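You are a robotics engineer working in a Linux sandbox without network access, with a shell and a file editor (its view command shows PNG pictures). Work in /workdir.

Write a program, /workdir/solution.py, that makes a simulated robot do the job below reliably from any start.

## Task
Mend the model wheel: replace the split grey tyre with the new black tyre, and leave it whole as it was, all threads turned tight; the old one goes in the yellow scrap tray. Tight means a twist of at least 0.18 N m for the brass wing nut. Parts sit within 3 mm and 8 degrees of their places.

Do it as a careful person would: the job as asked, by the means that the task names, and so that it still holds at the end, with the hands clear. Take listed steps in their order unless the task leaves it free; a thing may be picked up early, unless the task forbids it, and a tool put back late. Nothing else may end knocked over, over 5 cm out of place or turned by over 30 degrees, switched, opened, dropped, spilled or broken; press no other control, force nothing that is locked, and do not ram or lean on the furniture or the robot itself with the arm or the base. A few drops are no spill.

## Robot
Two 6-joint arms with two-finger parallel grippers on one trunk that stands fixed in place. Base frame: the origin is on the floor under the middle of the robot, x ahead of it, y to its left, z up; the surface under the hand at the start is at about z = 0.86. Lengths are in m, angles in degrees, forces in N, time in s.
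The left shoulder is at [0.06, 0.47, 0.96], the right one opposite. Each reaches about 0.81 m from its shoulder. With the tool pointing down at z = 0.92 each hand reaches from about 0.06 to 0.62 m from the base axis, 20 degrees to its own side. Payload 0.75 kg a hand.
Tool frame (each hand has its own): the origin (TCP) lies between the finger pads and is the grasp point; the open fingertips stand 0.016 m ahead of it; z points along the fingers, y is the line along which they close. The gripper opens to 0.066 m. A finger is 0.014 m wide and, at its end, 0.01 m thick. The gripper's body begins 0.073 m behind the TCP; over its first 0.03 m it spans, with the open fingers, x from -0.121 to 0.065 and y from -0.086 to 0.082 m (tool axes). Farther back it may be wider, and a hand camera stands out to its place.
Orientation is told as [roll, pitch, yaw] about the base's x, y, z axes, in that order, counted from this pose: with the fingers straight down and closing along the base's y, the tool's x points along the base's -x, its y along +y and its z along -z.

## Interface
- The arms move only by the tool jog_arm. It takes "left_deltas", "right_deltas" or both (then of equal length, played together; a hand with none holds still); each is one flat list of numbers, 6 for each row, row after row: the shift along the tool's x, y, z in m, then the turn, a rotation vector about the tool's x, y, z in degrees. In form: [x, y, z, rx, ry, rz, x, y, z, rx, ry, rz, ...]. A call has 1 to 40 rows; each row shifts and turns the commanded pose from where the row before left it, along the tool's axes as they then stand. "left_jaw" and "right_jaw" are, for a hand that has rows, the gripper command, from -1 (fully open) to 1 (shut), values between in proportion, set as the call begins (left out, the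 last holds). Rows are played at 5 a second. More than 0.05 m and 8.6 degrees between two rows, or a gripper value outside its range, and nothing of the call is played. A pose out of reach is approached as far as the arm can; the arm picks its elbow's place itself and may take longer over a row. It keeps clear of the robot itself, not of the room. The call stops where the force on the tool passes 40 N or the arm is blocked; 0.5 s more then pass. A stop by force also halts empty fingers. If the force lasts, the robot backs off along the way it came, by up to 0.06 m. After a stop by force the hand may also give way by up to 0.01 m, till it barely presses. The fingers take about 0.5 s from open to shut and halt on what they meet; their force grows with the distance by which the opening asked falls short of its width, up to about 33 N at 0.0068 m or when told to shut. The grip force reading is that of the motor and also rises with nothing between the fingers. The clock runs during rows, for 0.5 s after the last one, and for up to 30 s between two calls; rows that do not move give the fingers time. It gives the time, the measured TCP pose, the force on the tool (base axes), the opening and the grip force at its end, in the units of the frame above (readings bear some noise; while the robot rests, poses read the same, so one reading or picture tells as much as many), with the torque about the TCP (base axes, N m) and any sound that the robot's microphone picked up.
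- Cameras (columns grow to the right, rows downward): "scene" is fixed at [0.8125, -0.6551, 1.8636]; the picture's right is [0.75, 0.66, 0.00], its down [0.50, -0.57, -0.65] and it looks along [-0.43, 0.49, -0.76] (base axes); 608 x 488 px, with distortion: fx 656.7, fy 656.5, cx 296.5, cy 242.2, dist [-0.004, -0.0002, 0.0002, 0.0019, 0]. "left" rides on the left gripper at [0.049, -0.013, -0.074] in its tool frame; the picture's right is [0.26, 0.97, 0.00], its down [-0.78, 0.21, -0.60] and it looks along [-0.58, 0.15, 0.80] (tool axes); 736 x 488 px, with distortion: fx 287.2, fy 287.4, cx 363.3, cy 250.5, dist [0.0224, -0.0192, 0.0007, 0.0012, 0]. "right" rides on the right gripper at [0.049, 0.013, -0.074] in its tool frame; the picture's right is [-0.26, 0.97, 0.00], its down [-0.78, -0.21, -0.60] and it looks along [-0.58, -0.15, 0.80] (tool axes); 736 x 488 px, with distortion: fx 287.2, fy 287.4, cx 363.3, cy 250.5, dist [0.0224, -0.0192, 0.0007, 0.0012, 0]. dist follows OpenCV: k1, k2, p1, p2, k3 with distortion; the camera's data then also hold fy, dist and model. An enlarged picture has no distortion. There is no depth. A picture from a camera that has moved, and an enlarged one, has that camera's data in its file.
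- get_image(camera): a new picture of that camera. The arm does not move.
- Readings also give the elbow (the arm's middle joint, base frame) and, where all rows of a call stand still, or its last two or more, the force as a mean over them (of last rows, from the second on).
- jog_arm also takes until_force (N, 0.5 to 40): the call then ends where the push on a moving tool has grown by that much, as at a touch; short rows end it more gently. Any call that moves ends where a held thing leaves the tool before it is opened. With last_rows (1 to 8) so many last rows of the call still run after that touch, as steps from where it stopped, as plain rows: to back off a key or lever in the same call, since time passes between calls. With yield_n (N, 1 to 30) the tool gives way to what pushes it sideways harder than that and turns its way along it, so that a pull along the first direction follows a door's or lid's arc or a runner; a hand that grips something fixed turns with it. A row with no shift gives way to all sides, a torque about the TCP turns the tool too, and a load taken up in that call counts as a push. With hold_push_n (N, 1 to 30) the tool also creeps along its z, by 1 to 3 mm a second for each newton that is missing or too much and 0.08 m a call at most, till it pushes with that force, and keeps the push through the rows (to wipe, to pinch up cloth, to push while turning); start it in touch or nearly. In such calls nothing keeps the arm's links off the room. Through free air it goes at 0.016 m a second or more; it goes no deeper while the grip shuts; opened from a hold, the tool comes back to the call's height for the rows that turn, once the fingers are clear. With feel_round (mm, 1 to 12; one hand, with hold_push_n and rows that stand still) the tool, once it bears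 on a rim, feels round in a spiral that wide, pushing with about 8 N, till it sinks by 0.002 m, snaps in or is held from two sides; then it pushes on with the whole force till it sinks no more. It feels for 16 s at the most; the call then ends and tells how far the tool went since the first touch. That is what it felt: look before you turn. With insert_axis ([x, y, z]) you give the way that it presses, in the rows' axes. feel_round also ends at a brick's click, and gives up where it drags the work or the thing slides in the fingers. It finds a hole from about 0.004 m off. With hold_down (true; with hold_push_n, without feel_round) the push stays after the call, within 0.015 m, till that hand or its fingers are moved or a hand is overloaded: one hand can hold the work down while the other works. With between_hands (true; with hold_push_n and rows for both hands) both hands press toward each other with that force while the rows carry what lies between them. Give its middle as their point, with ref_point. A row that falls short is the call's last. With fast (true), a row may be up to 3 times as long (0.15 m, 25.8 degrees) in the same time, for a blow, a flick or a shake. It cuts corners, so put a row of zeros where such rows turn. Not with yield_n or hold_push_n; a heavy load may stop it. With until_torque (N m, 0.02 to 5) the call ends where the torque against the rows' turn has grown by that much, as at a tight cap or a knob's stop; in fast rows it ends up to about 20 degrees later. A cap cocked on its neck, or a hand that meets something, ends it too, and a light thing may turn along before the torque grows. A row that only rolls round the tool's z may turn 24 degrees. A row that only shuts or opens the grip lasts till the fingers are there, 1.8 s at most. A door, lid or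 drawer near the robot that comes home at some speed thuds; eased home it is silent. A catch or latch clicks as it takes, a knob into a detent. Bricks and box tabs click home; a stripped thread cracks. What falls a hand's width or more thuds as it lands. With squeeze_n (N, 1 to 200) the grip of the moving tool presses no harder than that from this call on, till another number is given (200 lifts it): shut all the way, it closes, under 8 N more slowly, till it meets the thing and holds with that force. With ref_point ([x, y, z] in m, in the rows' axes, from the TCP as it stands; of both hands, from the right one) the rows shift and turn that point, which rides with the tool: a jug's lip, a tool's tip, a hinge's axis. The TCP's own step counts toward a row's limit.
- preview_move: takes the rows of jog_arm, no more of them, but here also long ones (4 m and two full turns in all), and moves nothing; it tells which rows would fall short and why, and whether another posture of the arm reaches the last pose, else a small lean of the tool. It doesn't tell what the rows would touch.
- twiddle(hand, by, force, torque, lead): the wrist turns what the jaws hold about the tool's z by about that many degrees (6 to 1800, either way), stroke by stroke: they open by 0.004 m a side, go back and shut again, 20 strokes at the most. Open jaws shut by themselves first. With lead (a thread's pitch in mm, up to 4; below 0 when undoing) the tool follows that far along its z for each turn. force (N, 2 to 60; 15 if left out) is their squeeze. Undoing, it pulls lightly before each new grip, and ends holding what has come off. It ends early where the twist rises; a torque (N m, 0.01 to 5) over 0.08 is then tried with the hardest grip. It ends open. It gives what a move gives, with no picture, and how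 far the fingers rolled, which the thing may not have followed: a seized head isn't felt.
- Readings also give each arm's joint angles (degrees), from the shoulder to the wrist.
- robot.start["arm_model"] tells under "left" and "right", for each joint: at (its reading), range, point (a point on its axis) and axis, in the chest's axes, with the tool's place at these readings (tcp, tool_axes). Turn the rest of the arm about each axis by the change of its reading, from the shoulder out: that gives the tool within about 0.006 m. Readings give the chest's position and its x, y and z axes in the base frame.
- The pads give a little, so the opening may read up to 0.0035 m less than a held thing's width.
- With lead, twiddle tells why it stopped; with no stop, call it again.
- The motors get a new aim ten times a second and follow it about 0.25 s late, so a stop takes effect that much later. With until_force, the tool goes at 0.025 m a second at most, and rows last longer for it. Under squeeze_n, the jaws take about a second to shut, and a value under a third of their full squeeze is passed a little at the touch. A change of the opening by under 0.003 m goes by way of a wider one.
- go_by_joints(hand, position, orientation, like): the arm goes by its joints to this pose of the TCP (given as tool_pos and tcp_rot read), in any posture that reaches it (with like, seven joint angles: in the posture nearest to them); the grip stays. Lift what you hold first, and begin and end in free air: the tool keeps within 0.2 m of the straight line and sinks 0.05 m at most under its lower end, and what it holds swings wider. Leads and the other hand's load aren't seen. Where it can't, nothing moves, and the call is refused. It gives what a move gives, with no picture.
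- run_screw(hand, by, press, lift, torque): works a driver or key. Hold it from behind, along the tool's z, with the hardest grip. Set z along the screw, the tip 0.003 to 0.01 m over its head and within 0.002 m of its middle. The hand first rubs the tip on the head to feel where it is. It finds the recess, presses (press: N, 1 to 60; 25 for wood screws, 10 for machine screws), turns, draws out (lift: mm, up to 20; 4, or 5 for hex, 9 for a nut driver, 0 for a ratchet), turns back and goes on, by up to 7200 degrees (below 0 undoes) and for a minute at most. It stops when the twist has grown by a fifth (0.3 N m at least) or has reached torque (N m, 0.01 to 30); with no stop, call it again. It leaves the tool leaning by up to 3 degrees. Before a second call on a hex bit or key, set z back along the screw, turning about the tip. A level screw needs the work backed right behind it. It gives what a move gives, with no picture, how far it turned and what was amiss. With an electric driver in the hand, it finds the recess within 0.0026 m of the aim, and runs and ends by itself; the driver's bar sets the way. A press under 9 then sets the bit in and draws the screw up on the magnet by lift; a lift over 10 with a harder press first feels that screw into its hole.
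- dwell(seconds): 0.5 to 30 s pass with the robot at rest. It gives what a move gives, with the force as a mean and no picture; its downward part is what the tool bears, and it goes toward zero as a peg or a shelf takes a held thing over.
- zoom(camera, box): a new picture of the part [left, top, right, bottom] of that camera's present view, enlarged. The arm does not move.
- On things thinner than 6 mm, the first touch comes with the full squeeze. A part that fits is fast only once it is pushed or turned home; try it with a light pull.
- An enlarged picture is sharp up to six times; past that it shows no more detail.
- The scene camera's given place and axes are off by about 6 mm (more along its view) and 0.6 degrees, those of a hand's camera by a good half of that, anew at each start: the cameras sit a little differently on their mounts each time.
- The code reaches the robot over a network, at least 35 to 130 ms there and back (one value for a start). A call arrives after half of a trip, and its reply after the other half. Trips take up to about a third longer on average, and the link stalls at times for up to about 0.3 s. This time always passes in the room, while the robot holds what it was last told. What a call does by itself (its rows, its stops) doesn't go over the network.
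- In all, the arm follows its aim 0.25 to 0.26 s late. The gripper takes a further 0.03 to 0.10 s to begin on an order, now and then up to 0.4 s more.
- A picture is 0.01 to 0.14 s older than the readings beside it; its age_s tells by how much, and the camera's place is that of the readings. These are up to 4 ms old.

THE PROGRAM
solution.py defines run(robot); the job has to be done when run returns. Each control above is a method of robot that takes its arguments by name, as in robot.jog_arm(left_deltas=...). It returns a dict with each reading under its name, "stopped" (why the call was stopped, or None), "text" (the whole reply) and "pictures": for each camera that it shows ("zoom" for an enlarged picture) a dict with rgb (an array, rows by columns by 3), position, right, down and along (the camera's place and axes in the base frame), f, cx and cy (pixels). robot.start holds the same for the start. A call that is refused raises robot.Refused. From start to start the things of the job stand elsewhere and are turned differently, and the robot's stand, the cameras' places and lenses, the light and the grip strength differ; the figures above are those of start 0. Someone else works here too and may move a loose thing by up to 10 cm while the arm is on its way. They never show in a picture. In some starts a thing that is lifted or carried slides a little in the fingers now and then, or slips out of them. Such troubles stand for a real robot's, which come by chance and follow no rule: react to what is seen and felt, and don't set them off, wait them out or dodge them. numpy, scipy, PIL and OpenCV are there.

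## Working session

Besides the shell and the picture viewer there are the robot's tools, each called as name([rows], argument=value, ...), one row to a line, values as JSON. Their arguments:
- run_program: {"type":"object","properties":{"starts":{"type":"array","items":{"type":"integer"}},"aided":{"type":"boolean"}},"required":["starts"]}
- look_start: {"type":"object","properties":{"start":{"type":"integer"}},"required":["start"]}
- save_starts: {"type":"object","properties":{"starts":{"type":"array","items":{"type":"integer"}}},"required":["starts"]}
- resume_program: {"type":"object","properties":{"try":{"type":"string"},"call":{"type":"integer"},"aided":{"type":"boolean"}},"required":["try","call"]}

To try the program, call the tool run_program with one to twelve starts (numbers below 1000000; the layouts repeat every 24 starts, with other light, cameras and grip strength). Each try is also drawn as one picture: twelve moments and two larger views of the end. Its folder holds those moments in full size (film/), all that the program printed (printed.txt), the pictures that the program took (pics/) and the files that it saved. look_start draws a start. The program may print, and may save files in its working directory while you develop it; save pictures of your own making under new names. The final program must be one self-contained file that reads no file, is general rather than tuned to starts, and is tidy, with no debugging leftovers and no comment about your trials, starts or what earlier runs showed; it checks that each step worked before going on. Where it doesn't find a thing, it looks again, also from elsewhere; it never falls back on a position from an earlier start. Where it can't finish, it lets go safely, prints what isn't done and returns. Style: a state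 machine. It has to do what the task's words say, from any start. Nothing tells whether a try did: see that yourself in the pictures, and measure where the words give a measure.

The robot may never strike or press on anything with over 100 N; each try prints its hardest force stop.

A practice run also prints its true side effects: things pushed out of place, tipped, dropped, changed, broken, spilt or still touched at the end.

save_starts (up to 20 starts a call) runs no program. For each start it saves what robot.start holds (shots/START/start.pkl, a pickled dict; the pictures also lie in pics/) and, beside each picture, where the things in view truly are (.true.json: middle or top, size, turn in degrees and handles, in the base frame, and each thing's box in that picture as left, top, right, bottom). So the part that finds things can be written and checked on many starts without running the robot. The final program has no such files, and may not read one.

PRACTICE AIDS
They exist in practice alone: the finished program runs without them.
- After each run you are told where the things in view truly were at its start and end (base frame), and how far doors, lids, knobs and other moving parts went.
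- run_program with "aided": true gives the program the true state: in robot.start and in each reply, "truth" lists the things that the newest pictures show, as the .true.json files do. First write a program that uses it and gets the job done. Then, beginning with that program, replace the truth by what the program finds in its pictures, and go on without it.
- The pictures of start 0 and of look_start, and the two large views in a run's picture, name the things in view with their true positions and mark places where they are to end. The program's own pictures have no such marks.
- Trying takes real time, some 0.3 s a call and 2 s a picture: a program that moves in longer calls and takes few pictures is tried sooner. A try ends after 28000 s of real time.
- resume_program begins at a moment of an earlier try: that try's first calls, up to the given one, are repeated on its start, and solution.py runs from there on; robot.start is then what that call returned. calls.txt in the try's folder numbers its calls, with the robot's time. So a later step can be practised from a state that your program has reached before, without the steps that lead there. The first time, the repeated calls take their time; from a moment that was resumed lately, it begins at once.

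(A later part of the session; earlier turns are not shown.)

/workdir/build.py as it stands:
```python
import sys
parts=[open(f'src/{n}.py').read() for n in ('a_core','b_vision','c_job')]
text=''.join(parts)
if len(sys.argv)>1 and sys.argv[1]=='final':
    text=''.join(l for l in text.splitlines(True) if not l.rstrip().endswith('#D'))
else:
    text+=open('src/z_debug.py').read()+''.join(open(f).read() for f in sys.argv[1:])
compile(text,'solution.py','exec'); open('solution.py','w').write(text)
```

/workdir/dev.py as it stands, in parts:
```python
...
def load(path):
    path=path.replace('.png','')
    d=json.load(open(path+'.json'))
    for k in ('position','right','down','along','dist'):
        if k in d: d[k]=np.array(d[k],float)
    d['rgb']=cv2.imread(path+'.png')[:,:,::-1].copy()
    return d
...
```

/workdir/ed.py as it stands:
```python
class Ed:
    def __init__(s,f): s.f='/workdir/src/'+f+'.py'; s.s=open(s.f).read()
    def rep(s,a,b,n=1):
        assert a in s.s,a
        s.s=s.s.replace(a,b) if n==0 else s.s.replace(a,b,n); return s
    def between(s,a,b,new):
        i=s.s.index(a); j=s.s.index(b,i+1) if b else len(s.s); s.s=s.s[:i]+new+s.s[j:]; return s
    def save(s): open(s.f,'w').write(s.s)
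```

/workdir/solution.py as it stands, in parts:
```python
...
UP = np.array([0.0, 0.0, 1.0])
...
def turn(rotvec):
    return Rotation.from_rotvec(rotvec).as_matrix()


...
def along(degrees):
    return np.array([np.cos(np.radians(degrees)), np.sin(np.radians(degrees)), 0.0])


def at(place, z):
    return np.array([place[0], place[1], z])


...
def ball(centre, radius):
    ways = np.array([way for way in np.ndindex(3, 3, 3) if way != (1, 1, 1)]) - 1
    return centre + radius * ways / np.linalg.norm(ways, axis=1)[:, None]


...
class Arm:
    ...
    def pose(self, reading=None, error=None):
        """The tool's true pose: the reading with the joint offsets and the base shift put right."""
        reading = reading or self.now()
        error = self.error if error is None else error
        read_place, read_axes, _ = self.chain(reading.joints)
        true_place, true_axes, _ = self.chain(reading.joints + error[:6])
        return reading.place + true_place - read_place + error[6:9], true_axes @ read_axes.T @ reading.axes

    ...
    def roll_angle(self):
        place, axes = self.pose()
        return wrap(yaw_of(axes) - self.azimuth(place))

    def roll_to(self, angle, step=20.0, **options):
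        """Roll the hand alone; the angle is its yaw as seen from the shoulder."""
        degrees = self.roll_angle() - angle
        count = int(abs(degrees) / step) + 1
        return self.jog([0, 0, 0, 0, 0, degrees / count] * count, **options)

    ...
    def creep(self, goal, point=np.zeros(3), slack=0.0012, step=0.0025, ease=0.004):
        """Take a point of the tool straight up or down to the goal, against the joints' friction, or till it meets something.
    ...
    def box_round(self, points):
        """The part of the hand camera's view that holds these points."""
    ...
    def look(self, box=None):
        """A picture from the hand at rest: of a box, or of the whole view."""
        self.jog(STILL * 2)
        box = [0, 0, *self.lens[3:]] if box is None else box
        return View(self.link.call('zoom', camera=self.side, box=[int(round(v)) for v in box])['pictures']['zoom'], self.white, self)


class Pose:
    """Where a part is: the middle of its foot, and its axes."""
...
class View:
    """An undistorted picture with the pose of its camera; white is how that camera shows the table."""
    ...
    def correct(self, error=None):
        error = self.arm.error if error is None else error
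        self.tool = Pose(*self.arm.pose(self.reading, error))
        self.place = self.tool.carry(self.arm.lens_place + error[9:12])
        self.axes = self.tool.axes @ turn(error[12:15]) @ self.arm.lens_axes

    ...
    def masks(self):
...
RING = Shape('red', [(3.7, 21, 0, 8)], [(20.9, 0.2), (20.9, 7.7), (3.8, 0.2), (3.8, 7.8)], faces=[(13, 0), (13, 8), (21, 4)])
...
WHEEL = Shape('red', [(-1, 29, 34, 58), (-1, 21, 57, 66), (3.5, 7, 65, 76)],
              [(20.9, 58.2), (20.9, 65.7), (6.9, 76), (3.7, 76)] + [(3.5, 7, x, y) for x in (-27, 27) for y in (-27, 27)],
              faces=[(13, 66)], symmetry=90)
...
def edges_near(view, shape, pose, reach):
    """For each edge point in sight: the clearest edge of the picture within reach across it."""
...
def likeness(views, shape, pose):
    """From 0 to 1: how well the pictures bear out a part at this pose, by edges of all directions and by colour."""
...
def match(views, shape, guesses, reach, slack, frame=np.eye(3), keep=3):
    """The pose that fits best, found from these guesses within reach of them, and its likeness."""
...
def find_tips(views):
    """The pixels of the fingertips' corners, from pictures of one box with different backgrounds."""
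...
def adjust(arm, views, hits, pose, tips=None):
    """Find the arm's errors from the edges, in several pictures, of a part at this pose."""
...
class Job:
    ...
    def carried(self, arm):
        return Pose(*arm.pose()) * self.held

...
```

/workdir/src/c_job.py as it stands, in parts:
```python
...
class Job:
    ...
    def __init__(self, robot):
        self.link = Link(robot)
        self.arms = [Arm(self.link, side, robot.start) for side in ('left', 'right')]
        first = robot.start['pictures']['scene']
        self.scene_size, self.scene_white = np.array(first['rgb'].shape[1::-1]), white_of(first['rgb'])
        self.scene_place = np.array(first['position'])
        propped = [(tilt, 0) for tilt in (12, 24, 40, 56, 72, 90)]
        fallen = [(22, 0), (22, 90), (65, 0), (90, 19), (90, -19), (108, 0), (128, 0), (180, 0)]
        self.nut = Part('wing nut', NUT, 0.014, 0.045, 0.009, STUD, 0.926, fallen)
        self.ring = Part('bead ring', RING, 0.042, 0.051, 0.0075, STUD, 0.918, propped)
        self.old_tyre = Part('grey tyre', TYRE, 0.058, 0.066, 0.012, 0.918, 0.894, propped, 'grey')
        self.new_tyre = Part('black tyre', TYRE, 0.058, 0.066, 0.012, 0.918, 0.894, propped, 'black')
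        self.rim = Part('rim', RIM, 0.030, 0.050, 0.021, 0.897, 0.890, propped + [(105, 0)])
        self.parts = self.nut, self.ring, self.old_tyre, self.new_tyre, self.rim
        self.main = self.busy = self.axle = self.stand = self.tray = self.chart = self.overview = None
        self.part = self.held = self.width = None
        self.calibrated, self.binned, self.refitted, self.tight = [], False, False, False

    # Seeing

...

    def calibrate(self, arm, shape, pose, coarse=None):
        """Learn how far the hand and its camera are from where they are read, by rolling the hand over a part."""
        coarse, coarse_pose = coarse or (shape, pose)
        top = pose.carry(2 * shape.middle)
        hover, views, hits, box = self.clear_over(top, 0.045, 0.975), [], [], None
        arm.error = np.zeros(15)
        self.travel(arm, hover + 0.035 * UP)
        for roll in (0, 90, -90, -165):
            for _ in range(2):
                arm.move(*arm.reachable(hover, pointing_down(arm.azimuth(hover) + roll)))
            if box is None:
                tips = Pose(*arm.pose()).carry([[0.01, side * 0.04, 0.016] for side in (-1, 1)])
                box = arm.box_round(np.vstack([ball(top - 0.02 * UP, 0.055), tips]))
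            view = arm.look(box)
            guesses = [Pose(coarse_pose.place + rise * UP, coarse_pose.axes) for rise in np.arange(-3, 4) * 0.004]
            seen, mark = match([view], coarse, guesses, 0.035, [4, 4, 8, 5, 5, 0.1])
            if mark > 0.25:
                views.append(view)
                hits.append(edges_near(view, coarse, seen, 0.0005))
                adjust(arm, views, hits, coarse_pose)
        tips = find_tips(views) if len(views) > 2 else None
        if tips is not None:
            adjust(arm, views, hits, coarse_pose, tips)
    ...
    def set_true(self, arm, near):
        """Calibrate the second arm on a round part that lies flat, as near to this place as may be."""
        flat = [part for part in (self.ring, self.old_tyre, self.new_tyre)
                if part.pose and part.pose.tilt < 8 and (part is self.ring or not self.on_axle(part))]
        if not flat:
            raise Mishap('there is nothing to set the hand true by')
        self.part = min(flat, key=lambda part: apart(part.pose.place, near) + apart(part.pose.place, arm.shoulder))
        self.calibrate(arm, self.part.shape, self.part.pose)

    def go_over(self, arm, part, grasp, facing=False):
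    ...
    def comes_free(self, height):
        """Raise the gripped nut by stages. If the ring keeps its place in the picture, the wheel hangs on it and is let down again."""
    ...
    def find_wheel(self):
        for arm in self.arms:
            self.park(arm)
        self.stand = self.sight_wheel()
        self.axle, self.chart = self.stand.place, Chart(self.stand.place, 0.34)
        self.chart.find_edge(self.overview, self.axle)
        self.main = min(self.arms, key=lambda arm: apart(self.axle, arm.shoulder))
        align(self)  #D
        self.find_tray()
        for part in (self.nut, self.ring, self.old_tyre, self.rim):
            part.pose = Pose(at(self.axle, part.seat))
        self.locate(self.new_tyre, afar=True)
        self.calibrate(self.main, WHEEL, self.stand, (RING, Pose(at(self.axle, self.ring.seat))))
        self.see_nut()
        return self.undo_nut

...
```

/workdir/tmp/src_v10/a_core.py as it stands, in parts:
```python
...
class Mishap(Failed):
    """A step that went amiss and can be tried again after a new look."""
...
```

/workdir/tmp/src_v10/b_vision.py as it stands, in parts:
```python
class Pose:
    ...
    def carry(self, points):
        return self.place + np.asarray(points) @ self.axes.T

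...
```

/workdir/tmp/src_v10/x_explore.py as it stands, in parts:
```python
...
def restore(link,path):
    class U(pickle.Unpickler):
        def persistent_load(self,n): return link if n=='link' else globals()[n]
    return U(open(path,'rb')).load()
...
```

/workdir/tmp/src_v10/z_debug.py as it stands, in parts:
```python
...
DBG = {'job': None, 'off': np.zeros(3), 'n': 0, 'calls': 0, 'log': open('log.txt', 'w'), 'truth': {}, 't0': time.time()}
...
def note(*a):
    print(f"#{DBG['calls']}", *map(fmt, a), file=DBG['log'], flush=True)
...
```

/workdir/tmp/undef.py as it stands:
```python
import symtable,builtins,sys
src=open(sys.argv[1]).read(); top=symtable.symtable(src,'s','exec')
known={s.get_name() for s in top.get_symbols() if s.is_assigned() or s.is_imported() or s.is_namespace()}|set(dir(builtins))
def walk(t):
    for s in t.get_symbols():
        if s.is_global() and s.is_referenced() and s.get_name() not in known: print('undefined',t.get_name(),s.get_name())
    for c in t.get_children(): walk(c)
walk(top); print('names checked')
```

```bash
cd /workdir && grep -n "def calibrate" -A40 src/c_job.py | tail -26 && python3 - <<'E'
from ed import Ed
v=Ed('b_vision')
v.rep("""class Chart:""","""def sight(view, shape, pose):
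    \"\"\"The edges of a part that the hand's errors show well off its pose, or None.\"\"\"
    leans = [np.eye(3)] + [turn(np.radians(7) * along(way)) for way in range(0, 360, 90)]
    guesses = [Pose(pose.place + rise * UP, lean @ pose.axes) for rise in np.arange(-3, 4) * 0.004 for lean in leans]
    seen, mark = match([view], shape, guesses, 0.035, [4, 4, 8, 5, 5, 0.1], keep=6)
    return edges_near(view, shape, seen, 0.0005) if mark > 0.25 else None


def settle(arm, views, coarse, fine, tips):
    \"\"\"Find the arm's errors by a part that is easily found, then by finer edges; each is a shape with its pose. The likeness.\"\"\"
    hits = {view: hit for view in views if (hit := sight(view, *coarse))}
    adjust(arm, list(hits), list(hits.values()), coarse[1], tips)
    for view in views:
        view.correct()
    for reach in (0.002, 0.001, 0.0005):
        adjust(arm, views, [edges_near(view, *fine, reach) for view in views], fine[1], tips)
    return likeness(views, *fine)


class Chart:""")
v.save()
E
python3 build.py && cp solution.py tmp/dbg11.py && cp tmp/final_v10.py solution.py && cat > tmp/cal.py <<'E'
import sys,os,glob,pickle,time
os.chdir('/workdir/tmp'); exec(open('/workdir/tmp/dbg11.py').read())
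record=lambda *a:None
run,first=sys.argv[1],int(sys.argv[2])
class L: pass
link=L()
states=sorted(glob.glob(f'/workdir/runs/{run}/state*.pkl'),key=lambda p:int(p.split('state')[-1][:-4]))
job=restore(link,states[1])[0]; DBG['job']=job; arm=job.main
looks=pickle.load(open(f'/workdir/runs/{run}/looks.pkl','rb'))[first:first+4]
coarse=(RING,Pose(at(job.axle,0.918))); fine=(WHEEL,job.stand)
rng=np.random.default_rng(1)
for trial in range(4):
    t=time.process_time()
    arm.error=np.zeros(15)
    if trial: arm.error[3:6]=np.radians(rng.normal(0,3,3))
    e0=np.degrees(arm.error[3:6]); views=[];hits=[];marks=[]
    for l in looks:
        link.reply=l['reply']; z=np.zeros(3)
        v=View(dict(rgb=l['rgb'],f=l['f'],cx=l['cx'],cy=l['cy'],position=z,right=z,down=z,along=z),arm.white,arm)
        h=sight(v,*coarse)
        if h:
            views.append(v);hits.append(h);adjust(arm,views,hits,coarse[1]); marks.append(round(float(h[3].mean()),2))
    tips=find_tips(views) if len(views)>2 else None
    out=[round(settle(arm,views,coarse,fine,tips),3) for _ in range(2)] if tips is not None else None
    print(run,first,e0,marks,out,np.degrees(arm.error[:6]),arm.error[6:12]*1000,round(time.process_time()-t,1),flush=True)
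E
nproc; (for a in "055_start130 0" "055_start130 4" "055_start116 0" "055_start121 0" "055_start133 0" "055_start137 0"; do OMP_NUM_THREADS=1 OPENBLAS_NUM_THREADS=1 timeout 100 python3 tmp/cal.py $a > "tmp/cal_${a// /_}.txt" 2>&1 & done; wait); cat tmp/cal_055*.txt | cut -c1-200
```

```text
369-            seen, mark = match([view], coarse, guesses, 0.035, [4, 4, 8, 5, 5, 0.1])
370-            if mark > 0.25:
371-                views.append(view)
372-                hits.append(edges_near(view, coarse, seen, 0.0005))
373-                adjust(arm, views, hits, coarse_pose)
374-        tips = find_tips(views) if len(views) > 2 else None
375-        if tips is not None:
376-            adjust(arm, views, hits, coarse_pose, tips)
377-            for reach in (0.002, 0.001, 0.0005):
378-                adjust(arm, views, [edges_near(view, shape, pose, reach) for view in views], pose, tips)
379-            note('cal', np.degrees(arm.error[:6]), arm.error[6:12] * 1000, np.degrees(arm.error[12:]), likeness(views, shape, pose))  #D
380-            [record([view], shape, pose) for view in views]  #D
381-        if tips is None or likeness(views, shape, pose) < 0.3:
382-            arm.error = np.zeros(15)
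383-            raise Mishap('the hand cannot be set true')
384-        self.calibrated.append(arm)
385-
386-    # Handling
387-
388-    def awkwardness(self, arm, place, axes, gaps, solids):
389-        """What speaks against this pose of the hand, in degrees of lean.
390-
391-        That is crowded fingers, a strained wrist, and a gripper that hangs far out over other things, which may be tall.
392-        """
393-        body = place + GRIPPER_BODY @ axes.T
394-        overhang = (np.hypot(*(body - self.axle)[:, :2].T) * (self.chart.room_at(body) < 0.01)).max()
2
055_start116 0 [0. 0. 0.] [0.38, 0.62, 0.56, 0.67] [0.694, 0.517] [ 1.  -0.9  1.7 -2.6 -0.5 -0.5] [-5.6 -7.1 -0.1  2.9 -0.7 -4.7] 5.7
055_start116 0 [1.  2.5 1. ] [0.54, 0.62, 0.56, 0.67] [0.699, 0.517] [ 1.  -0.9  1.7 -2.6 -0.5 -0.5] [-5.7 -7.1 -0.1  2.9 -0.7 -4.7] 5.6
055_start116 0 [-3.9  2.7  1.3] [0.55, 0.62, 0.55, 0.67] [0.697, 0.517] [ 1.  -0.9  1.7 -2.6 -0.5 -0.5] [-5.8 -7.2 -0.1  2.9 -0.7 -4.7] 5.5
055_start116 0 [-1.6  1.7  1.1] [0.54, 0.62, 0.55, 0.64] [0.697, 0.518] [ 1.  -0.9  1.7 -2.6 -0.5 -0.5] [-5.6 -7.  -0.1  2.9 -0.7 -4.7] 5.5
055_start121 0 [0. 0. 0.] [0.48, 0.68, 0.57, 0.62] [0.723, 0.723] [ 0.  -0.3  0.2  1.6 -1.  -1.4] [  1.7 -14.2   0.   -0.8  -3.1  -0.6] 5.8
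055_start121 0 [1.  2.5 1. ] [0.64, 0.68, 0.55, 0.64] [0.722, 0.723] [ 0.  -0.3  0.2  1.6 -1.  -1.4] [  1.7 -14.2   0.   -0.8  -3.1  -0.6] 5.7
055_start121 0 [-3.9  2.7  1.3] [0.65, 0.68, 0.56, 0.63] [0.722, 0.723] [-0.  -0.3  0.2  1.6 -1.  -1.4] [  1.7 -14.2   0.   -0.8  -3.1  -0.6] 5.8
055_start121 0 [-1.6  1.7  1.1] [0.64, 0.68, 0.56, 0.64] [0.722, 0.723] [ 0.  -0.3  0.2  1.6 -1.  -1.4] [  1.7 -14.2   0.   -0.8  -3.1  -0.6] 5.2
055_start130 0 [0. 0. 0.] [0.42, 0.47, 0.56, 0.67] [0.727, 0.727] [ 1.6  0.4 -0.9 -5.3 -2.2 -1.6] [-11.5 -10.2   0.1   3.    1.5  -2.4] 5.6
055_start130 0 [1.  2.5 1. ] [0.43, 0.54, 0.67] [0.729, 0.729] [ 1.7  0.3 -0.7 -5.4 -2.2 -1.5] [-10.9 -10.3   0.    3.2   1.3  -2.5] 4.4
055_start130 0 [-3.9  2.7  1.3] [0.38, 0.38, 0.55, 0.66] [0.727, 0.727] [ 1.6  0.4 -0.9 -5.3 -2.2 -1.6] [-11.5 -10.2   0.1   3.    1.5  -2.4] 5.5
055_start130 0 [-1.6  1.7  1.1] [0.39, 0.47, 0.54, 0.68] [0.727, 0.727] [ 1.6  0.4 -0.9 -5.3 -2.2 -1.6] [-11.5 -10.2   0.1   3.    1.5  -2.4] 5.3
055_start130 4 [0. 0. 0.] [0.42, 0.63, 0.63, 0.63] [0.716, 0.715] [ 2.1  0.4 -0.5 -5.4 -2.6 -1.2] [-8.2 -7.3  1.8  3.   1.3 -2.6] 5.5
055_start130 4 [1.  2.5 1. ] [0.32, 0.63, 0.62, 0.64] [0.715, 0.716] [ 2.1  0.4 -0.5 -5.4 -2.6 -1.2] [-8.2 -7.3  1.7  3.   1.3 -2.6] 5.6
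055_start130 4 [-3.9  2.7  1.3] [0.43, 0.41, 0.62, 0.64] [0.717, 0.716] [ 2.1  0.4 -0.5 -5.4 -2.6 -1.2] [-8.2 -7.3  1.8  3.   1.3 -2.6] 5.5
055_start130 4 [-1.6  1.7  1.1] [0.33, 0.64, 0.62, 0.64] [0.717, 0.715] [ 2.1  0.4 -0.5 -5.4 -2.6 -1.2] [-8.2 -7.3  1.8  3.   1.3 -2.6] 5.4
055_start133 0 [0. 0. 0.] [0.6, 0.64, 0.53, 0.6] [0.696, 0.696] [ 0.3  0.1 -0.5 -1.9  1.2 -2.2] [-7.4 -0.5 -0.5 -4.   2.5  3.1] 5.8
055_start133 0 [1.  2.5 1. ] [0.6, 0.64, 0.53, 0.6] [0.696, 0.696] [ 0.3  0.1 -0.5 -1.9  1.2 -2.2] [-7.4 -0.5 -0.5 -4.   2.5  3.1] 5.5
055_start133 0 [-3.9  2.7  1.3] [0.61, 0.64, 0.53, 0.6] [0.696, 0.696] [ 0.3  0.1 -0.5 -1.9  1.2 -2.2] [-7.4 -0.6 -0.6 -4.   2.5  3.1] 5.7
055_start133 0 [-1.6  1.7  1.1] [0.6, 0.64, 0.53, 0.6] [0.696, 0.696] [ 0.3  0.1 -0.5 -1.9  1.2 -2.3] [-7.4 -0.5 -0.5 -4.   2.5  3.1] 5.4
055_start137 0 [0. 0. 0.] [0.66, 0.49, 0.58, 0.64] [0.764, 0.764] [-0.5  0.7 -0.9 -1.3  1.7 -2.2] [1.9 9.2 1.7 1.8 1.5 0.9] 5.6
055_start137 0 [1.  2.5 1. ] [0.55, 0.45, 0.6, 0.63] [0.764, 0.764] [-0.5  0.7 -0.9 -1.3  1.7 -2.2] [1.9 9.2 1.7 1.8 1.5 0.9] 5.8
055_start137 0 [-3.9  2.7  1.3] [0.66, 0.47, 0.59, 0.63] [0.764, 0.764] [-0.5  0.7 -0.9 -1.3  1.7 -2.2] [1.8 9.2 1.7 1.8 1.5 0.9] 5.7
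055_start137 0 [-1.6  1.7  1.1] [0.66, 0.46, 0.59, 0.62] [0.764, 0.764] [-0.5  0.7 -0.9 -1.3  1.7 -2.2] [1.9 9.2 1.7 1.8 1.5 0.9] 5.4
```

```bash
cd /workdir && awk '/^#140 FREE/,/^#155 MISHAP/' runs/055_start121/log.txt | cut -c1-175 | sed 's/undo_nut\///; s/comes_free\///' | head -20; echo; awk '/^#184 FREE/,/^#195 heights/' runs/055_start128/log.txt | cut -c1-175 | sed 's/comes_free\///' | head -12
python3 - <<'E'
from ed import Ed
v=Ed('b_vision')
v.between("def sight(view, shape, pose):","class Chart:",'''def sight(view, shape, pose, lean):
    """The edges of a part that the arm's errors show well off its pose, and askew by about this lean; None if it isn't seen."""
    leans = [np.eye(3)] + [turn(np.radians(lean) * along(way)) for way in range(0, 360, 90) if lean]
    guesses = [Pose(pose.place + rise * UP, askew @ pose.axes) for rise in np.arange(-3, 4) * 0.004 for askew in leans]
    seen, mark = match([view], shape, guesses, 0.035, [4, 4, 8, 5, 5, 0.1], keep=6 if lean else 3)
    return edges_near(view, shape, seen, 0.0005) if mark > 0.25 else None


def settle(arm, views, hits, coarse, fine, tips):
    """Find the arm's errors by a coarse model, then by a fine one, each a shape with its pose; the best likeness of a few tries."""
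    results = []
    for lean in (0, 7, 0):
        adjust(arm, views, hits, coarse[1], tips)
        for reach in (0.002, 0.001, 0.0005):
            adjust(arm, views, [edges_near(view, *fine, reach) for view in views], fine[1], tips)
        results.append((likeness(views, *fine), arm.error))
        if results[-1][0] > 0.65:
            break
        hits = [sight(view, *coarse, lean) or hit for view, hit in zip(views, hits)]
    mark, arm.error = max(results, key=lambda result: result[0])
    note('cal', np.degrees(arm.error[:6]), arm.error[6:12] * 1000, [round(r[0], 3) for r in results])  #D
    return mark


''')
v.save()
e=Ed('c_job')
e.rep("def calibrate(self, arm, shape, pose, coarse=None):","def calibrate(self, arm, fine, coarse, least):")
e.rep("""        coarse, coarse_pose = coarse or (shape, pose)
        top = pose.carry(2 * shape.middle)
""","""        shape, pose = fine
        top = pose.carry(2 * shape.middle)
""")
e.between("""            guesses = [Pose(coarse_pose.place + rise * UP""","""            arm.error = np.zeros(15)
            raise Mishap('the hand cannot be set true')""","""            hit = sight(view, *coarse, 7)
            if hit:
                views.append(view)
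                hits.append(hit)
                adjust(arm, views, hits, coarse[1])
        tips = find_tips(views) if len(views) > 2 else None
        if tips is None or settle(arm, views, hits, coarse, fine, tips) < least:
""")
e.rep("""        self.calibrate(arm, self.part.shape, self.part.pose)
""","""        model = self.part.shape, self.part.pose
        self.calibrate(arm, model, model, 0.3)
""")
e.rep("""        self.calibrate(self.main, WHEEL, self.stand, (RING, Pose(at(self.axle, self.ring.seat))))
""","""        self.calibrate(self.main, (WHEEL, self.stand), (RING, self.ring.pose), next(self.demands, 0.3))
""")
e.rep("""        self.calibrated, self.binned, self.refitted, self.tight = [], False, False, False
""","""        self.calibrated, self.binned, self.refitted, self.tight = [], False, False, False
        self.demands = iter([0.55, 0.5, 0.45, 0.4])
""")
e.save()
E
grep -n "def calibrate" -A28 src/c_job.py; grep -n "def find_wheel" -A22 src/c_job.py;  grep -n "^def run" -A34 src/c_job.py
```

```text
#140 FREE 0.011 12.8 0.0184 41657 [[0.401, -0.069, 0.935], [0.4, -0.07, 0.951]] 2
#141   creep/nudge r foot=[  0.1  -0.6 941.9] lean=[-2.4  0. ] roll=110 aim=[0.2 0.5 9.8] gap=13.0 F=[-0.3  0.4 -3.4] Tz=0.04  
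#142   creep/nudge r foot=[  0.1  -0.6 941.7] lean=[-2.4  0. ] roll=110 aim=[0.  0.9 7.5] gap=13.0 F=[ 7.8  0.2 -1.4] Tz=0.01  
#143   creep/nudge r foot=[ -0.7  -1.2 941.3] lean=[-2.2  0. ] roll=110 aim=[0.7 1.  5.4] gap=13.0 F=[-1.9 -0.2 -3.3] Tz=0.02  
#144   creep/nudge r foot=[ -0.9  -0.5 941.2] lean=[-2.3  0.1] roll=110 aim=[0.7 0.4 3. ] gap=13.0 F=[3.1 1.2 0.2] Tz=0.01  
#145   creep/nudge r foot=[ -1.2  -0.5 941.9] lean=[-2.1  0. ] roll=110 aim=[ 0.9 -0.  -0.2] gap=13.0 F=[-7.8  0.3 -3.2] Tz=0.01  
#146   creep/nudge r foot=[ -1.2  -0.5 939.7] lean=[-1.9  0. ] roll=110 aim=[ 1.1 -0.4 -0.5] gap=13.0 F=[-8.8  0.3 -3. ] Tz=-0.02  
#147   creep/nudge r foot=[ -0.4   0.6 939. ] lean=[-2.1  0. ] roll=110 aim=[ 0.2 -0.9 -2.3] gap=13.0 F=[-3.  -0.9  0.1] Tz=-0.01  
#148   creep/nudge r foot=[ -0.5   0.5 937.1] lean=[-1.9  0. ] roll=110 aim=[-0.5 -1.3 -2.9] gap=13.0 F=[-8.5  0.   0.1] Tz=0.02  
#149   creep/nudge r foot=[ -0.5   0.5 937.1] lean=[-1.9  0. ] roll=110 aim=[-1.1 -1.8 -5.4] gap=13.0 F=[-4.5 -0.5  2.9] Tz=-0.03  
#150   creep/nudge r foot=[ -0.4   0.6 937.1] lean=[-1.8  0. ] roll=110 aim=[-1.9 -2.3 -7.9] gap=13.0 F=[-5.7  0.6  3.5] Tz=-0.02  
#151   creep/nudge r foot=[ -0.2   0.7 937. ] lean=[-1.6  0. ] roll=110 aim=[ -2.8  -2.7 -10.3] gap=13.0 F=[-7.2  0.5  7.3] Tz=0.0  
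#152   creep/nudge r foot=[ -0.2   0.7 937. ] lean=[-1.5 -0.1] roll=110 aim=[-2.8 -2.6  1.2] gap=13.0 F=[6.2 1.1 5.4] Tz=-0.04  
#153   release_nut/open_to r p=[  0.4   1.1 954.8] lean=[-1.1 -0.1] roll=110 aim=[-3.3 -2.4  1.2] gap=44.7 F=[5.5 0.  1.8] Tz=-0.02  
#154   look_at/_kept/look r p=[  0.4   1.1 954.7] lean=[-1.1 -0.1] roll=110 aim=[-3.3 -2.4  1.3] gap=44.7 F=[3.5 0.4 1.3] Tz=0.0  
#155 SEE18 see_nut brass wing nut [ -1.5   7.  928.9] tilt 3.1 yaw 67 m=0.08 | true [ -4.   21.  930.6] tilt 26 yaw 158.0
#155 MISHAP the wing nut is not on the stud

#184 FREE 0.003 11.6 0.0505 44200 [[0.45, -0.12, 0.934], [0.449, -0.12, 0.951]] 1
#185   creep/nudge r foot=[  0.1   0.8 943. ] lean=[-1.3  0.1] roll=110 aim=[ 0.5 -0.2 12.4] gap=12.9 F=[ 4.7 -0.6 -1.5] Tz=0.02  
#186   creep/nudge r foot=[  0.4   1.6 943.1] lean=[-1.5  0.1] roll=110 aim=[ 0.1 -0.5  9.8] gap=12.9 F=[-2.7 -0.9 -4.2] Tz=0.01  
#187   creep/nudge r foot=[  0.1   1.1 942.7] lean=[-1.4  0. ] roll=110 aim=[ 0.3 -0.8  7.7] gap=12.9 F=[-4.5  0.8 -3.6] Tz=0.0  
#188   creep/nudge r foot=[ -0.    1.1 943.2] lean=[-1.3  0.1] roll=110 aim=[ 0.4 -1.2  4.7] gap=12.9 F=[-3.3  0.1 -2.1] Tz=0.01  
#189   creep/nudge r foot=[  0.6   1.2 943.2] lean=[-1.5  0.1] roll=110 aim=[ 0.  -1.2  2.2] gap=12.9 F=[-2.1  0.3 -1.1] Tz=-0.01  
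#190   creep/nudge r foot=[  0.8   1.  942.8] lean=[-1.4  0. ] roll=110 aim=[-0.  -1.   0.1] gap=12.9 F=[-6.5  1.3 -2.7] Tz=0.02  
#191   creep/nudge r foot=[  0.7   0.7 939.1] lean=[-0.9 -0. ] roll=110 aim=[-0.1 -0.7  1.2] gap=12.9 F=[-7.7  0.3 -1.4] Tz=0.02  
#192   creep/nudge r foot=[  0.8   0.8 939.1] lean=[-0.9 -0.1] roll=110 aim=[-0.2 -0.7 -1.3] gap=12.9 F=[-3.9 -0.4  0.2] Tz=-0.01  
#193   creep/nudge r foot=[  1.    0.9 939. ] lean=[-0.6 -0. ] roll=110 aim=[-0.6 -0.7 -3.7] gap=12.9 F=[-9.3  1.1  1.6] Tz=0.0  
#194   creep/nudge r foot=[  1.4   1.1 938.9] lean=[-0.7 -0.1] roll=110 aim=[-1.3 -0.3 -6.1] gap=12.9 F=[1.5 0.  8.4] Tz=-0.02  
#195   creep/nudge r foot=[  1.6   1.1 939. ] lean=[-0.8 -0.1] roll=110 aim=[-1.4 -0.2  5.3] gap=12.9 F=[5.  0.1 2.6] Tz=-0.02  
355:    def calibrate(self, arm, fine, coarse, least):
356-        """Learn how far the hand and its camera are from where they are read, by rolling the hand over a part."""
357-        shape, pose = fine
358-        top = pose.carry(2 * shape.middle)
359-        hover, views, hits, box = self.clear_over(top, 0.045, 0.975), [], [], None
360-        arm.error = np.zeros(15)
361-        self.travel(arm, hover + 0.035 * UP)
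362-        for roll in (0, 90, -90, -165):
363-            for _ in range(2):
364-                arm.move(*arm.reachable(hover, pointing_down(arm.azimuth(hover) + roll)))
365-            if box is None:
366-                tips = Pose(*arm.pose()).carry([[0.01, side * 0.04, 0.016] for side in (-1, 1)])
367-                box = arm.box_round(np.vstack([ball(top - 0.02 * UP, 0.055), tips]))
368-            view = arm.look(box)
369-            hit = sight(view, *coarse, 7)
370-            if hit:
371-                views.append(view)
372-                hits.append(hit)
373-                adjust(arm, views, hits, coarse[1])
374-        tips = find_tips(views) if len(views) > 2 else None
375-        if tips is None or settle(arm, views, hits, coarse, fine, tips) < least:
376-            arm.error = np.zeros(15)
377-            raise Mishap('the hand cannot be set true')
378-        self.calibrated.append(arm)
379-
380-    # Handling
381-
382-    def awkwardness(self, arm, place, axes, gaps, solids):
383-        """What speaks against this pose of the hand, in degrees of lean.
649:    def find_wheel(self):
650-        for arm in self.arms:
651-            self.park(arm)
652-        self.stand = self.sight_wheel()
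653-        self.axle, self.chart = self.stand.place, Chart(self.stand.place, 0.34)
654-        self.chart.find_edge(self.overview, self.axle)
655-        self.main = min(self.arms, key=lambda arm: apart(self.axle, arm.shoulder))
656-        align(self)  #D
657-        self.find_tray()
658-        for part in (self.nut, self.ring, self.old_tyre, self.rim):
659-            part.pose = Pose(at(self.axle, part.seat))
660-        self.locate(self.new_tyre, afar=True)
661-        self.calibrate(self.main, (WHEEL, self.stand), (RING, self.ring.pose), next(self.demands, 0.3))
662-        self.see_nut()
663-        return self.undo_nut
664-
665-    def undo_nut(self):
666-        """Half turns, till the nut has climbed the thread and climbs no more; the wheel has to stay down as it is lifted."""
667-        arm, nut = self.main, self.nut
668-        if not self.on_stud():
669-            return self.remove_nut
670-        heights = [nut.pose.place[2]]
671-        while True:
835:def run(robot):
836-    job = Job(robot)
837-    state, trouble, mishaps = job.find_wheel, None, 0
838-    for _ in range(60):
839-        try:
840-            if trouble:
841-                job.recover()
842-            trouble = None
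843-            enter(job, state)  #D
844-            state = state()
845-        except (Mishap, robot.Refused) as mishap:
846-            print('Mishap:', mishap)
847-            note('MISHAP', mishap)  #D
848-            trouble, mishaps = mishap, mishaps + 1
849-        except Exception as failure:
850-            note(traceback.format_exc())  #D
851-            trouble = failure
852-            break
853-        if state is None or mishaps > 12:
854-            break
855-    for step in [job.recover] * bool(trouble) + [job.withdraw]:
856-        try:
857-            step()
858-        except Exception as failure:
859-            print('While clearing the hands:', failure)
860-    if state is None:
861-        print('Done: the new tyre is on, the wing nut is tight and the old tyre is in the tray.')
862-    else:
863-        print(f'Not done: "{state.__name__.replace("_", " ")}" and the steps after it;', trouble or 'too many tries')
```

```bash
cd /workdir && python3 - <<'E'
from ed import Ed
e=Ed('c_job')
e.between("    def comes_free(self, height):","    # States",'''    def comes_free(self):
        """Raise the gripped nut by stages. If the ring keeps its place in the hand's picture, the wheel still hangs on the nut."""
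        arm = self.main
        foot, box = self.carried(arm).place, arm.box_round(ball(self.ring.pose.place, 0.03))
        red = arm.look(box).masks['red']
        for rise in (0.003, 0.011):
            arm.creep(foot + rise * UP, self.held.place, ease=0)
            before, red = red, arm.look(box).masks['red']
            note('FREE', rise, (self.carried(arm).place[2] - foot[2]) * 1000, np.sum(red ^ before) / np.sum(red | before))  #D
            if np.sum(red ^ before) < 0.09 * np.sum(red | before):
                return False
        return True

    def lower_wheel(self, height):
        """Let the wheel down onto its shaft again, till the nut is at this height: feeling round first, then turning."""
        arm = self.main
        for shift, roll in [(shift, 0) for shift in self.FEELS] + [(self.FEELS[0], 12)] * 5:
            if roll:
                arm.roll_to(arm.roll_angle() - roll)
            if arm.creep(at(self.axle + shift, height), self.held.place) < 0.004:
                return
            arm.creep(self.carried(arm).place + 0.002 * UP, self.held.place, ease=0)
        raise Mishap('the wheel does not go back onto its shaft')

''')
e.rep("""        if not self.comes_free(heights[-1]):
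""","""        if not self.comes_free():
            self.lower_wheel(heights[-1])
""")
e.between("            if DBG.get('force')","            if high and (ended or level or","")
e.rep("for shift in 0.0012 * np.array([[0, 0, 0], [1, 0, 0], [-1, 0, 0], [0, 1, 0], [0, -1, 0]]):","for shift in self.FEELS:")
e.rep("""    BLOCKED = 1000
""","""    BLOCKED = 1000
    FEELS = 0.0012 * np.array([[0, 0, 0], [1, 0, 0], [-1, 0, 0], [0, 1, 0], [0, -1, 0]])
""")
e.rep('''        """Learn how far the hand and its camera are from where they are read, by rolling the hand over a part."""
''','''        """Learn how far the hand and its camera are from where they are read, by rolling the hand over a part.

        The fine model has to fit the pictures with at least this likeness in the end.
        """
''')
e.rep("""        self.demands = iter([0.55, 0.5, 0.45, 0.4])
""","""        self.likenesses_asked = iter([0.55, 0.5, 0.45, 0.4])
""")
e.rep("next(self.demands, 0.3)","next(self.likenesses_asked, 0.3)")
e.save()
E
python3 build.py && cp solution.py tmp/dbg11.py && python3 build.py final && cp solution.py tmp/final_v11.py && rm -rf tmp/src_v11 && cp -r src tmp/src_v11 && python3 tmp/undef.py solution.py; diff tmp/final_v10.py solution.py; grep -n "DBG\|note(\|#D" solution.py
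sed -i 's/h=sight(v,\*coarse)/h=sight(v,*coarse,7)/; s/out=\[round(settle(arm,views,coarse,fine,tips),3) for _ in range(2)\]/out=round(settle(arm,views,hits,coarse,fine,tips),3)/; s/range(4):/range(3):/' tmp/cal.py
(for a in "055_start130 0" "055_start130 4" "055_start116 0" "055_start121 0" "055_start128 0" "055_start137 0"; do OMP_NUM_THREADS=1 OPENBLAS_NUM_THREADS=1 timeout 80 python3 tmp/cal.py $a > "tmp/cal2_${a// /_}.txt" 2>&1 & done; wait); cat tmp/cal2_055*.txt | cut -c1-150
```

```text
names checked
657a658,680
> def sight(view, shape, pose, lean):
>     """The edges of a part that the arm's errors show well off its pose, and askew by about this lean; None if it isn't seen."""
>     leans = [np.eye(3)] + [turn(np.radians(lean) * along(way)) for way in range(0, 360, 90) if lean]
>     guesses = [Pose(pose.place + rise * UP, askew @ pose.axes) for rise in np.arange(-3, 4) * 0.004 for askew in leans]
>     seen, mark = match([view], shape, guesses, 0.035, [4, 4, 8, 5, 5, 0.1], keep=6 if lean else 3)
>     return edges_near(view, shape, seen, 0.0005) if mark > 0.25 else None
> 
> 
> def settle(arm, views, hits, coarse, fine, tips):
>     """Find the arm's errors by a coarse model, then by a fine one, each a shape with its pose; the best likeness of a few tries."""
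>     results = []
>     for lean in (0, 7, 0):
>         adjust(arm, views, hits, coarse[1], tips)
>         for reach in (0.002, 0.001, 0.0005):
>             adjust(arm, views, [edges_near(view, *fine, reach) for view in views], fine[1], tips)
>         results.append((likeness(views, *fine), arm.error))
>         if results[-1][0] > 0.65:
>             break
>         hits = [sight(view, *coarse, lean) or hit for view, hit in zip(views, hits)]
>     mark, arm.error = max(results, key=lambda result: result[0])
>     return mark
> 
> 
842a866
>     FEELS = 0.0012 * np.array([[0, 0, 0], [1, 0, 0], [-1, 0, 0], [0, 1, 0], [0, -1, 0]])
860a885
>         self.likenesses_asked = iter([0.55, 0.5, 0.45, 0.4])
1087,1089c1112,1117
<     def calibrate(self, arm, shape, pose, coarse=None):
<         """Learn how far the hand and its camera are from where they are read, by rolling the hand over a part."""
<         coarse, coarse_pose = coarse or (shape, pose)
---
>     def calibrate(self, arm, fine, coarse, least):
>         """Learn how far the hand and its camera are from where they are read, by rolling the hand over a part.
> 
>         The fine model has to fit the pictures with at least this likeness in the end.
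>         """
>         shape, pose = fine
1101,1103c1129,1130
<             guesses = [Pose(coarse_pose.place + rise * UP, coarse_pose.axes) for rise in np.arange(-3, 4) * 0.004]
<             seen, mark = match([view], coarse, guesses, 0.035, [4, 4, 8, 5, 5, 0.1])
<             if mark > 0.25:
---
>             hit = sight(view, *coarse, 7)
>             if hit:
1105,1106c1132,1133
<                 hits.append(edges_near(view, coarse, seen, 0.0005))
<                 adjust(arm, views, hits, coarse_pose)
---
>                 hits.append(hit)
>                 adjust(arm, views, hits, coarse[1])
1108,1112c1135
<         if tips is not None:
<             adjust(arm, views, hits, coarse_pose, tips)
<             for reach in (0.002, 0.001, 0.0005):
<                 adjust(arm, views, [edges_near(view, shape, pose, reach) for view in views], pose, tips)
<         if tips is None or likeness(views, shape, pose) < 0.3:
---
>         if tips is None or settle(arm, views, hits, coarse, fine, tips) < least:
1153c1176,1177
<         self.calibrate(arm, self.part.shape, self.part.pose)
---
>         model = self.part.shape, self.part.pose
>         self.calibrate(arm, model, model, 0.3)
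1301c1325
<         for shift in 0.0012 * np.array([[0, 0, 0], [1, 0, 0], [-1, 0, 0], [0, 1, 0], [0, -1, 0]]):
---
>         for shift in self.FEELS:
1363a1388,1410
>     def comes_free(self):
>         """Raise the gripped nut by stages. If the ring keeps its place in the hand's picture, the wheel still hangs on the nut."""
>         arm = self.main
>         foot, box = self.carried(arm).place, arm.box_round(ball(self.ring.pose.place, 0.03))
>         red = arm.look(box).masks['red']
>         for rise in (0.003, 0.011):
>             arm.creep(foot + rise * UP, self.held.place, ease=0)
>             before, red = red, arm.look(box).masks['red']
>             if np.sum(red ^ before) < 0.09 * np.sum(red | before):
>                 return False
>         return True
> 
>     def lower_wheel(self, height):
>         """Let the wheel down onto its shaft again, till the nut is at this height: feeling round first, then turning."""
>         arm = self.main
>         for shift, roll in [(shift, 0) for shift in self.FEELS] + [(self.FEELS[0], 12)] * 5:
>             if roll:
>                 arm.roll_to(arm.roll_angle() - roll)
>             if arm.creep(at(self.axle + shift, height), self.held.place) < 0.004:
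>                 return
>             arm.creep(self.carried(arm).place + 0.002 * UP, self.held.place, ease=0)
>         raise Mishap('the wheel does not go back onto its shaft')
> 
1377c1424
<         self.calibrate(self.main, WHEEL, self.stand, (RING, Pose(at(self.axle, self.ring.seat))))
---
>         self.calibrate(self.main, (WHEEL, self.stand), (RING, self.ring.pose), next(self.likenesses_asked, 0.3))
1397,1402c1444,1445
<         foot = self.carried(arm).place
<         arm.creep(foot + 0.003 * UP, self.held.place, ease=0)
<         view = self.close_up(arm, self.ring, self.ring.pose, 0.008)
<         ring, mark = match([view], RING, self.ring.near(self.ring.pose), 0.004, [2, 2, 3, 2, 2, 1])
<         if mark > 0.2 and ring.place[2] > self.ring.seat + 0.002:
<             arm.creep(at(foot, heights[-1]), self.held.place)
---
>         if not self.comes_free():
>             self.lower_wheel(heights[-1])
055_start116 0 [0. 0. 0.] [0.38, 0.62, 0.56, 0.67] 0.698 [ 0.5 -0.4  0.9 -3.  -0.5  3. ] [-12.1  -8.9  -0.2   4.   -0.9  -4.4] 3.1
055_start116 0 [1.  2.5 1. ] [0.54, 0.62, 0.56, 0.67] 0.698 [ 0.5 -0.4  0.9 -3.  -0.5  3. ] [-12.2  -8.9  -0.2   4.   -0.9  -4.4] 2.3
055_start116 0 [-3.9  2.7  1.3] [0.55, 0.62, 0.55, 0.67] 0.698 [ 0.5 -0.4  0.9 -3.  -0.5  3. ] [-12.2  -8.9  -0.2   4.   -0.9  -4.4] 1.7
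055_start121 0 [0. 0. 0.] [0.48, 0.68, 0.57, 0.62] 0.725 [ 0.  -0.3  0.2  1.6 -1.  -1.4] [  1.7 -14.2   0.   -0.8  -3.1  -0.6] 2.9
055_start121 0 [1.  2.5 1. ] [0.64, 0.68, 0.55, 0.64] 0.723 [-0.  -0.3  0.2  1.6 -1.  -1.4] [  1.6 -14.1   0.   -0.8  -3.1  -0.6] 1.9
055_start121 0 [-3.9  2.7  1.3] [0.65, 0.68, 0.56, 0.63] 0.723 [-0.  -0.3  0.2  1.6 -1.  -1.4] [  1.7 -14.1   0.   -0.8  -3.1  -0.6] 1.8
055_start128 0 [0. 0. 0.] [0.36, 0.66, 0.56, 0.64] 0.732 [-0.2 -0.1  0.3 -1.8 -1.3 -0.5] [ 2.9 19.3  0.6  2.5 -2.3 -2.3] 2.9
055_start128 0 [1.  2.5 1. ] [0.39, 0.66, 0.58, 0.64] 0.733 [-0.2 -0.   0.3 -1.8 -1.3 -0.4] [ 3.  19.   0.8  2.5 -2.3 -2.3] 2.3
055_start128 0 [-3.9  2.7  1.3] [0.39, 0.66, 0.58, 0.64] 0.731 [-0.1 -0.   0.3 -1.8 -1.3 -0.4] [ 3.  18.8  0.8  2.5 -2.4 -2.3] 2.0
055_start130 0 [0. 0. 0.] [0.42, 0.47, 0.56, 0.67] 0.728 [ 1.6  0.4 -0.9 -5.3 -2.2 -1.7] [-11.6 -10.3   0.1   3.    1.5  -2.4] 2.9
055_start130 0 [1.  2.5 1. ] [0.43, 0.54, 0.67] 0.726 [ 1.7  0.3 -0.7 -5.4 -2.3 -1.5] [-10.6 -10.2   0.1   3.2   1.3  -2.5] 1.9
055_start130 0 [-3.9  2.7  1.3] [0.38, 0.38, 0.55, 0.66] 0.727 [ 1.6  0.4 -0.9 -5.3 -2.2 -1.6] [-11.5 -10.2   0.1   3.    1.5  -2.4] 2.4
055_start130 4 [0. 0. 0.] [0.42, 0.63, 0.63, 0.63] 0.711 [ 2.   0.4 -0.5 -5.4 -2.6 -1.2] [-8.8 -7.6  1.5  3.   1.4 -2.6] 2.9
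055_start130 4 [1.  2.5 1. ] [0.32, 0.63, 0.62, 0.64] 0.689 [ 1.8  0.4 -0.5 -5.2 -2.6 -1.1] [-9.5 -8.1  1.4  3.   1.3 -2.6] 2.0
055_start130 4 [-3.9  2.7  1.3] [0.43, 0.41, 0.62, 0.64] 0.678 [ 1.8  0.3 -0.5 -5.2 -2.6 -1. ] [-9.6 -8.3  1.3  3.   1.3 -2.6] 1.8
055_start137 0 [0. 0. 0.] [0.66, 0.49, 0.58, 0.64] 0.764 [-0.5  0.7 -0.9 -1.3  1.7 -2.2] [1.9 9.2 1.7 1.8 1.5 0.9] 3.0
055_start137 0 [1.  2.5 1. ] [0.55, 0.45, 0.6, 0.63] 0.764 [-0.5  0.7 -0.9 -1.3  1.7 -2.2] [1.8 9.2 1.8 1.8 1.5 0.9] 2.1
055_start137 0 [-3.9  2.7  1.3] [0.66, 0.47, 0.59, 0.63] 0.764 [-0.5  0.7 -0.9 -1.3  1.7 -2.2] [1.8 9.2 1.7 1.8 1.5 0.9] 1.7
```

```bash
cd /workdir && python3 - <<'E'
from ed import Ed
e=Ed('c_job')
e.rep("""        for rise in (0.003, 0.011):
            arm.creep(foot + rise * UP, self.held.place, ease=0)
""","""        for rise in (0.003, 0.007):
            arm.creep(at(foot, self.carried(arm).place[2] + rise), self.held.place, ease=0)
""")
e.save()
E
python3 build.py final && cp solution.py tmp/final_v11.py && rm -rf tmp/src_v11 && cp -r src tmp/src_v11 && python3 tmp/undef.py solution.py; grep -c "DBG\|note(\|#D" solution.py; md5sum solution.py
```

```text
names checked
0
c0ce5a040d214a1d7599a95b44651b59  solution.py
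```

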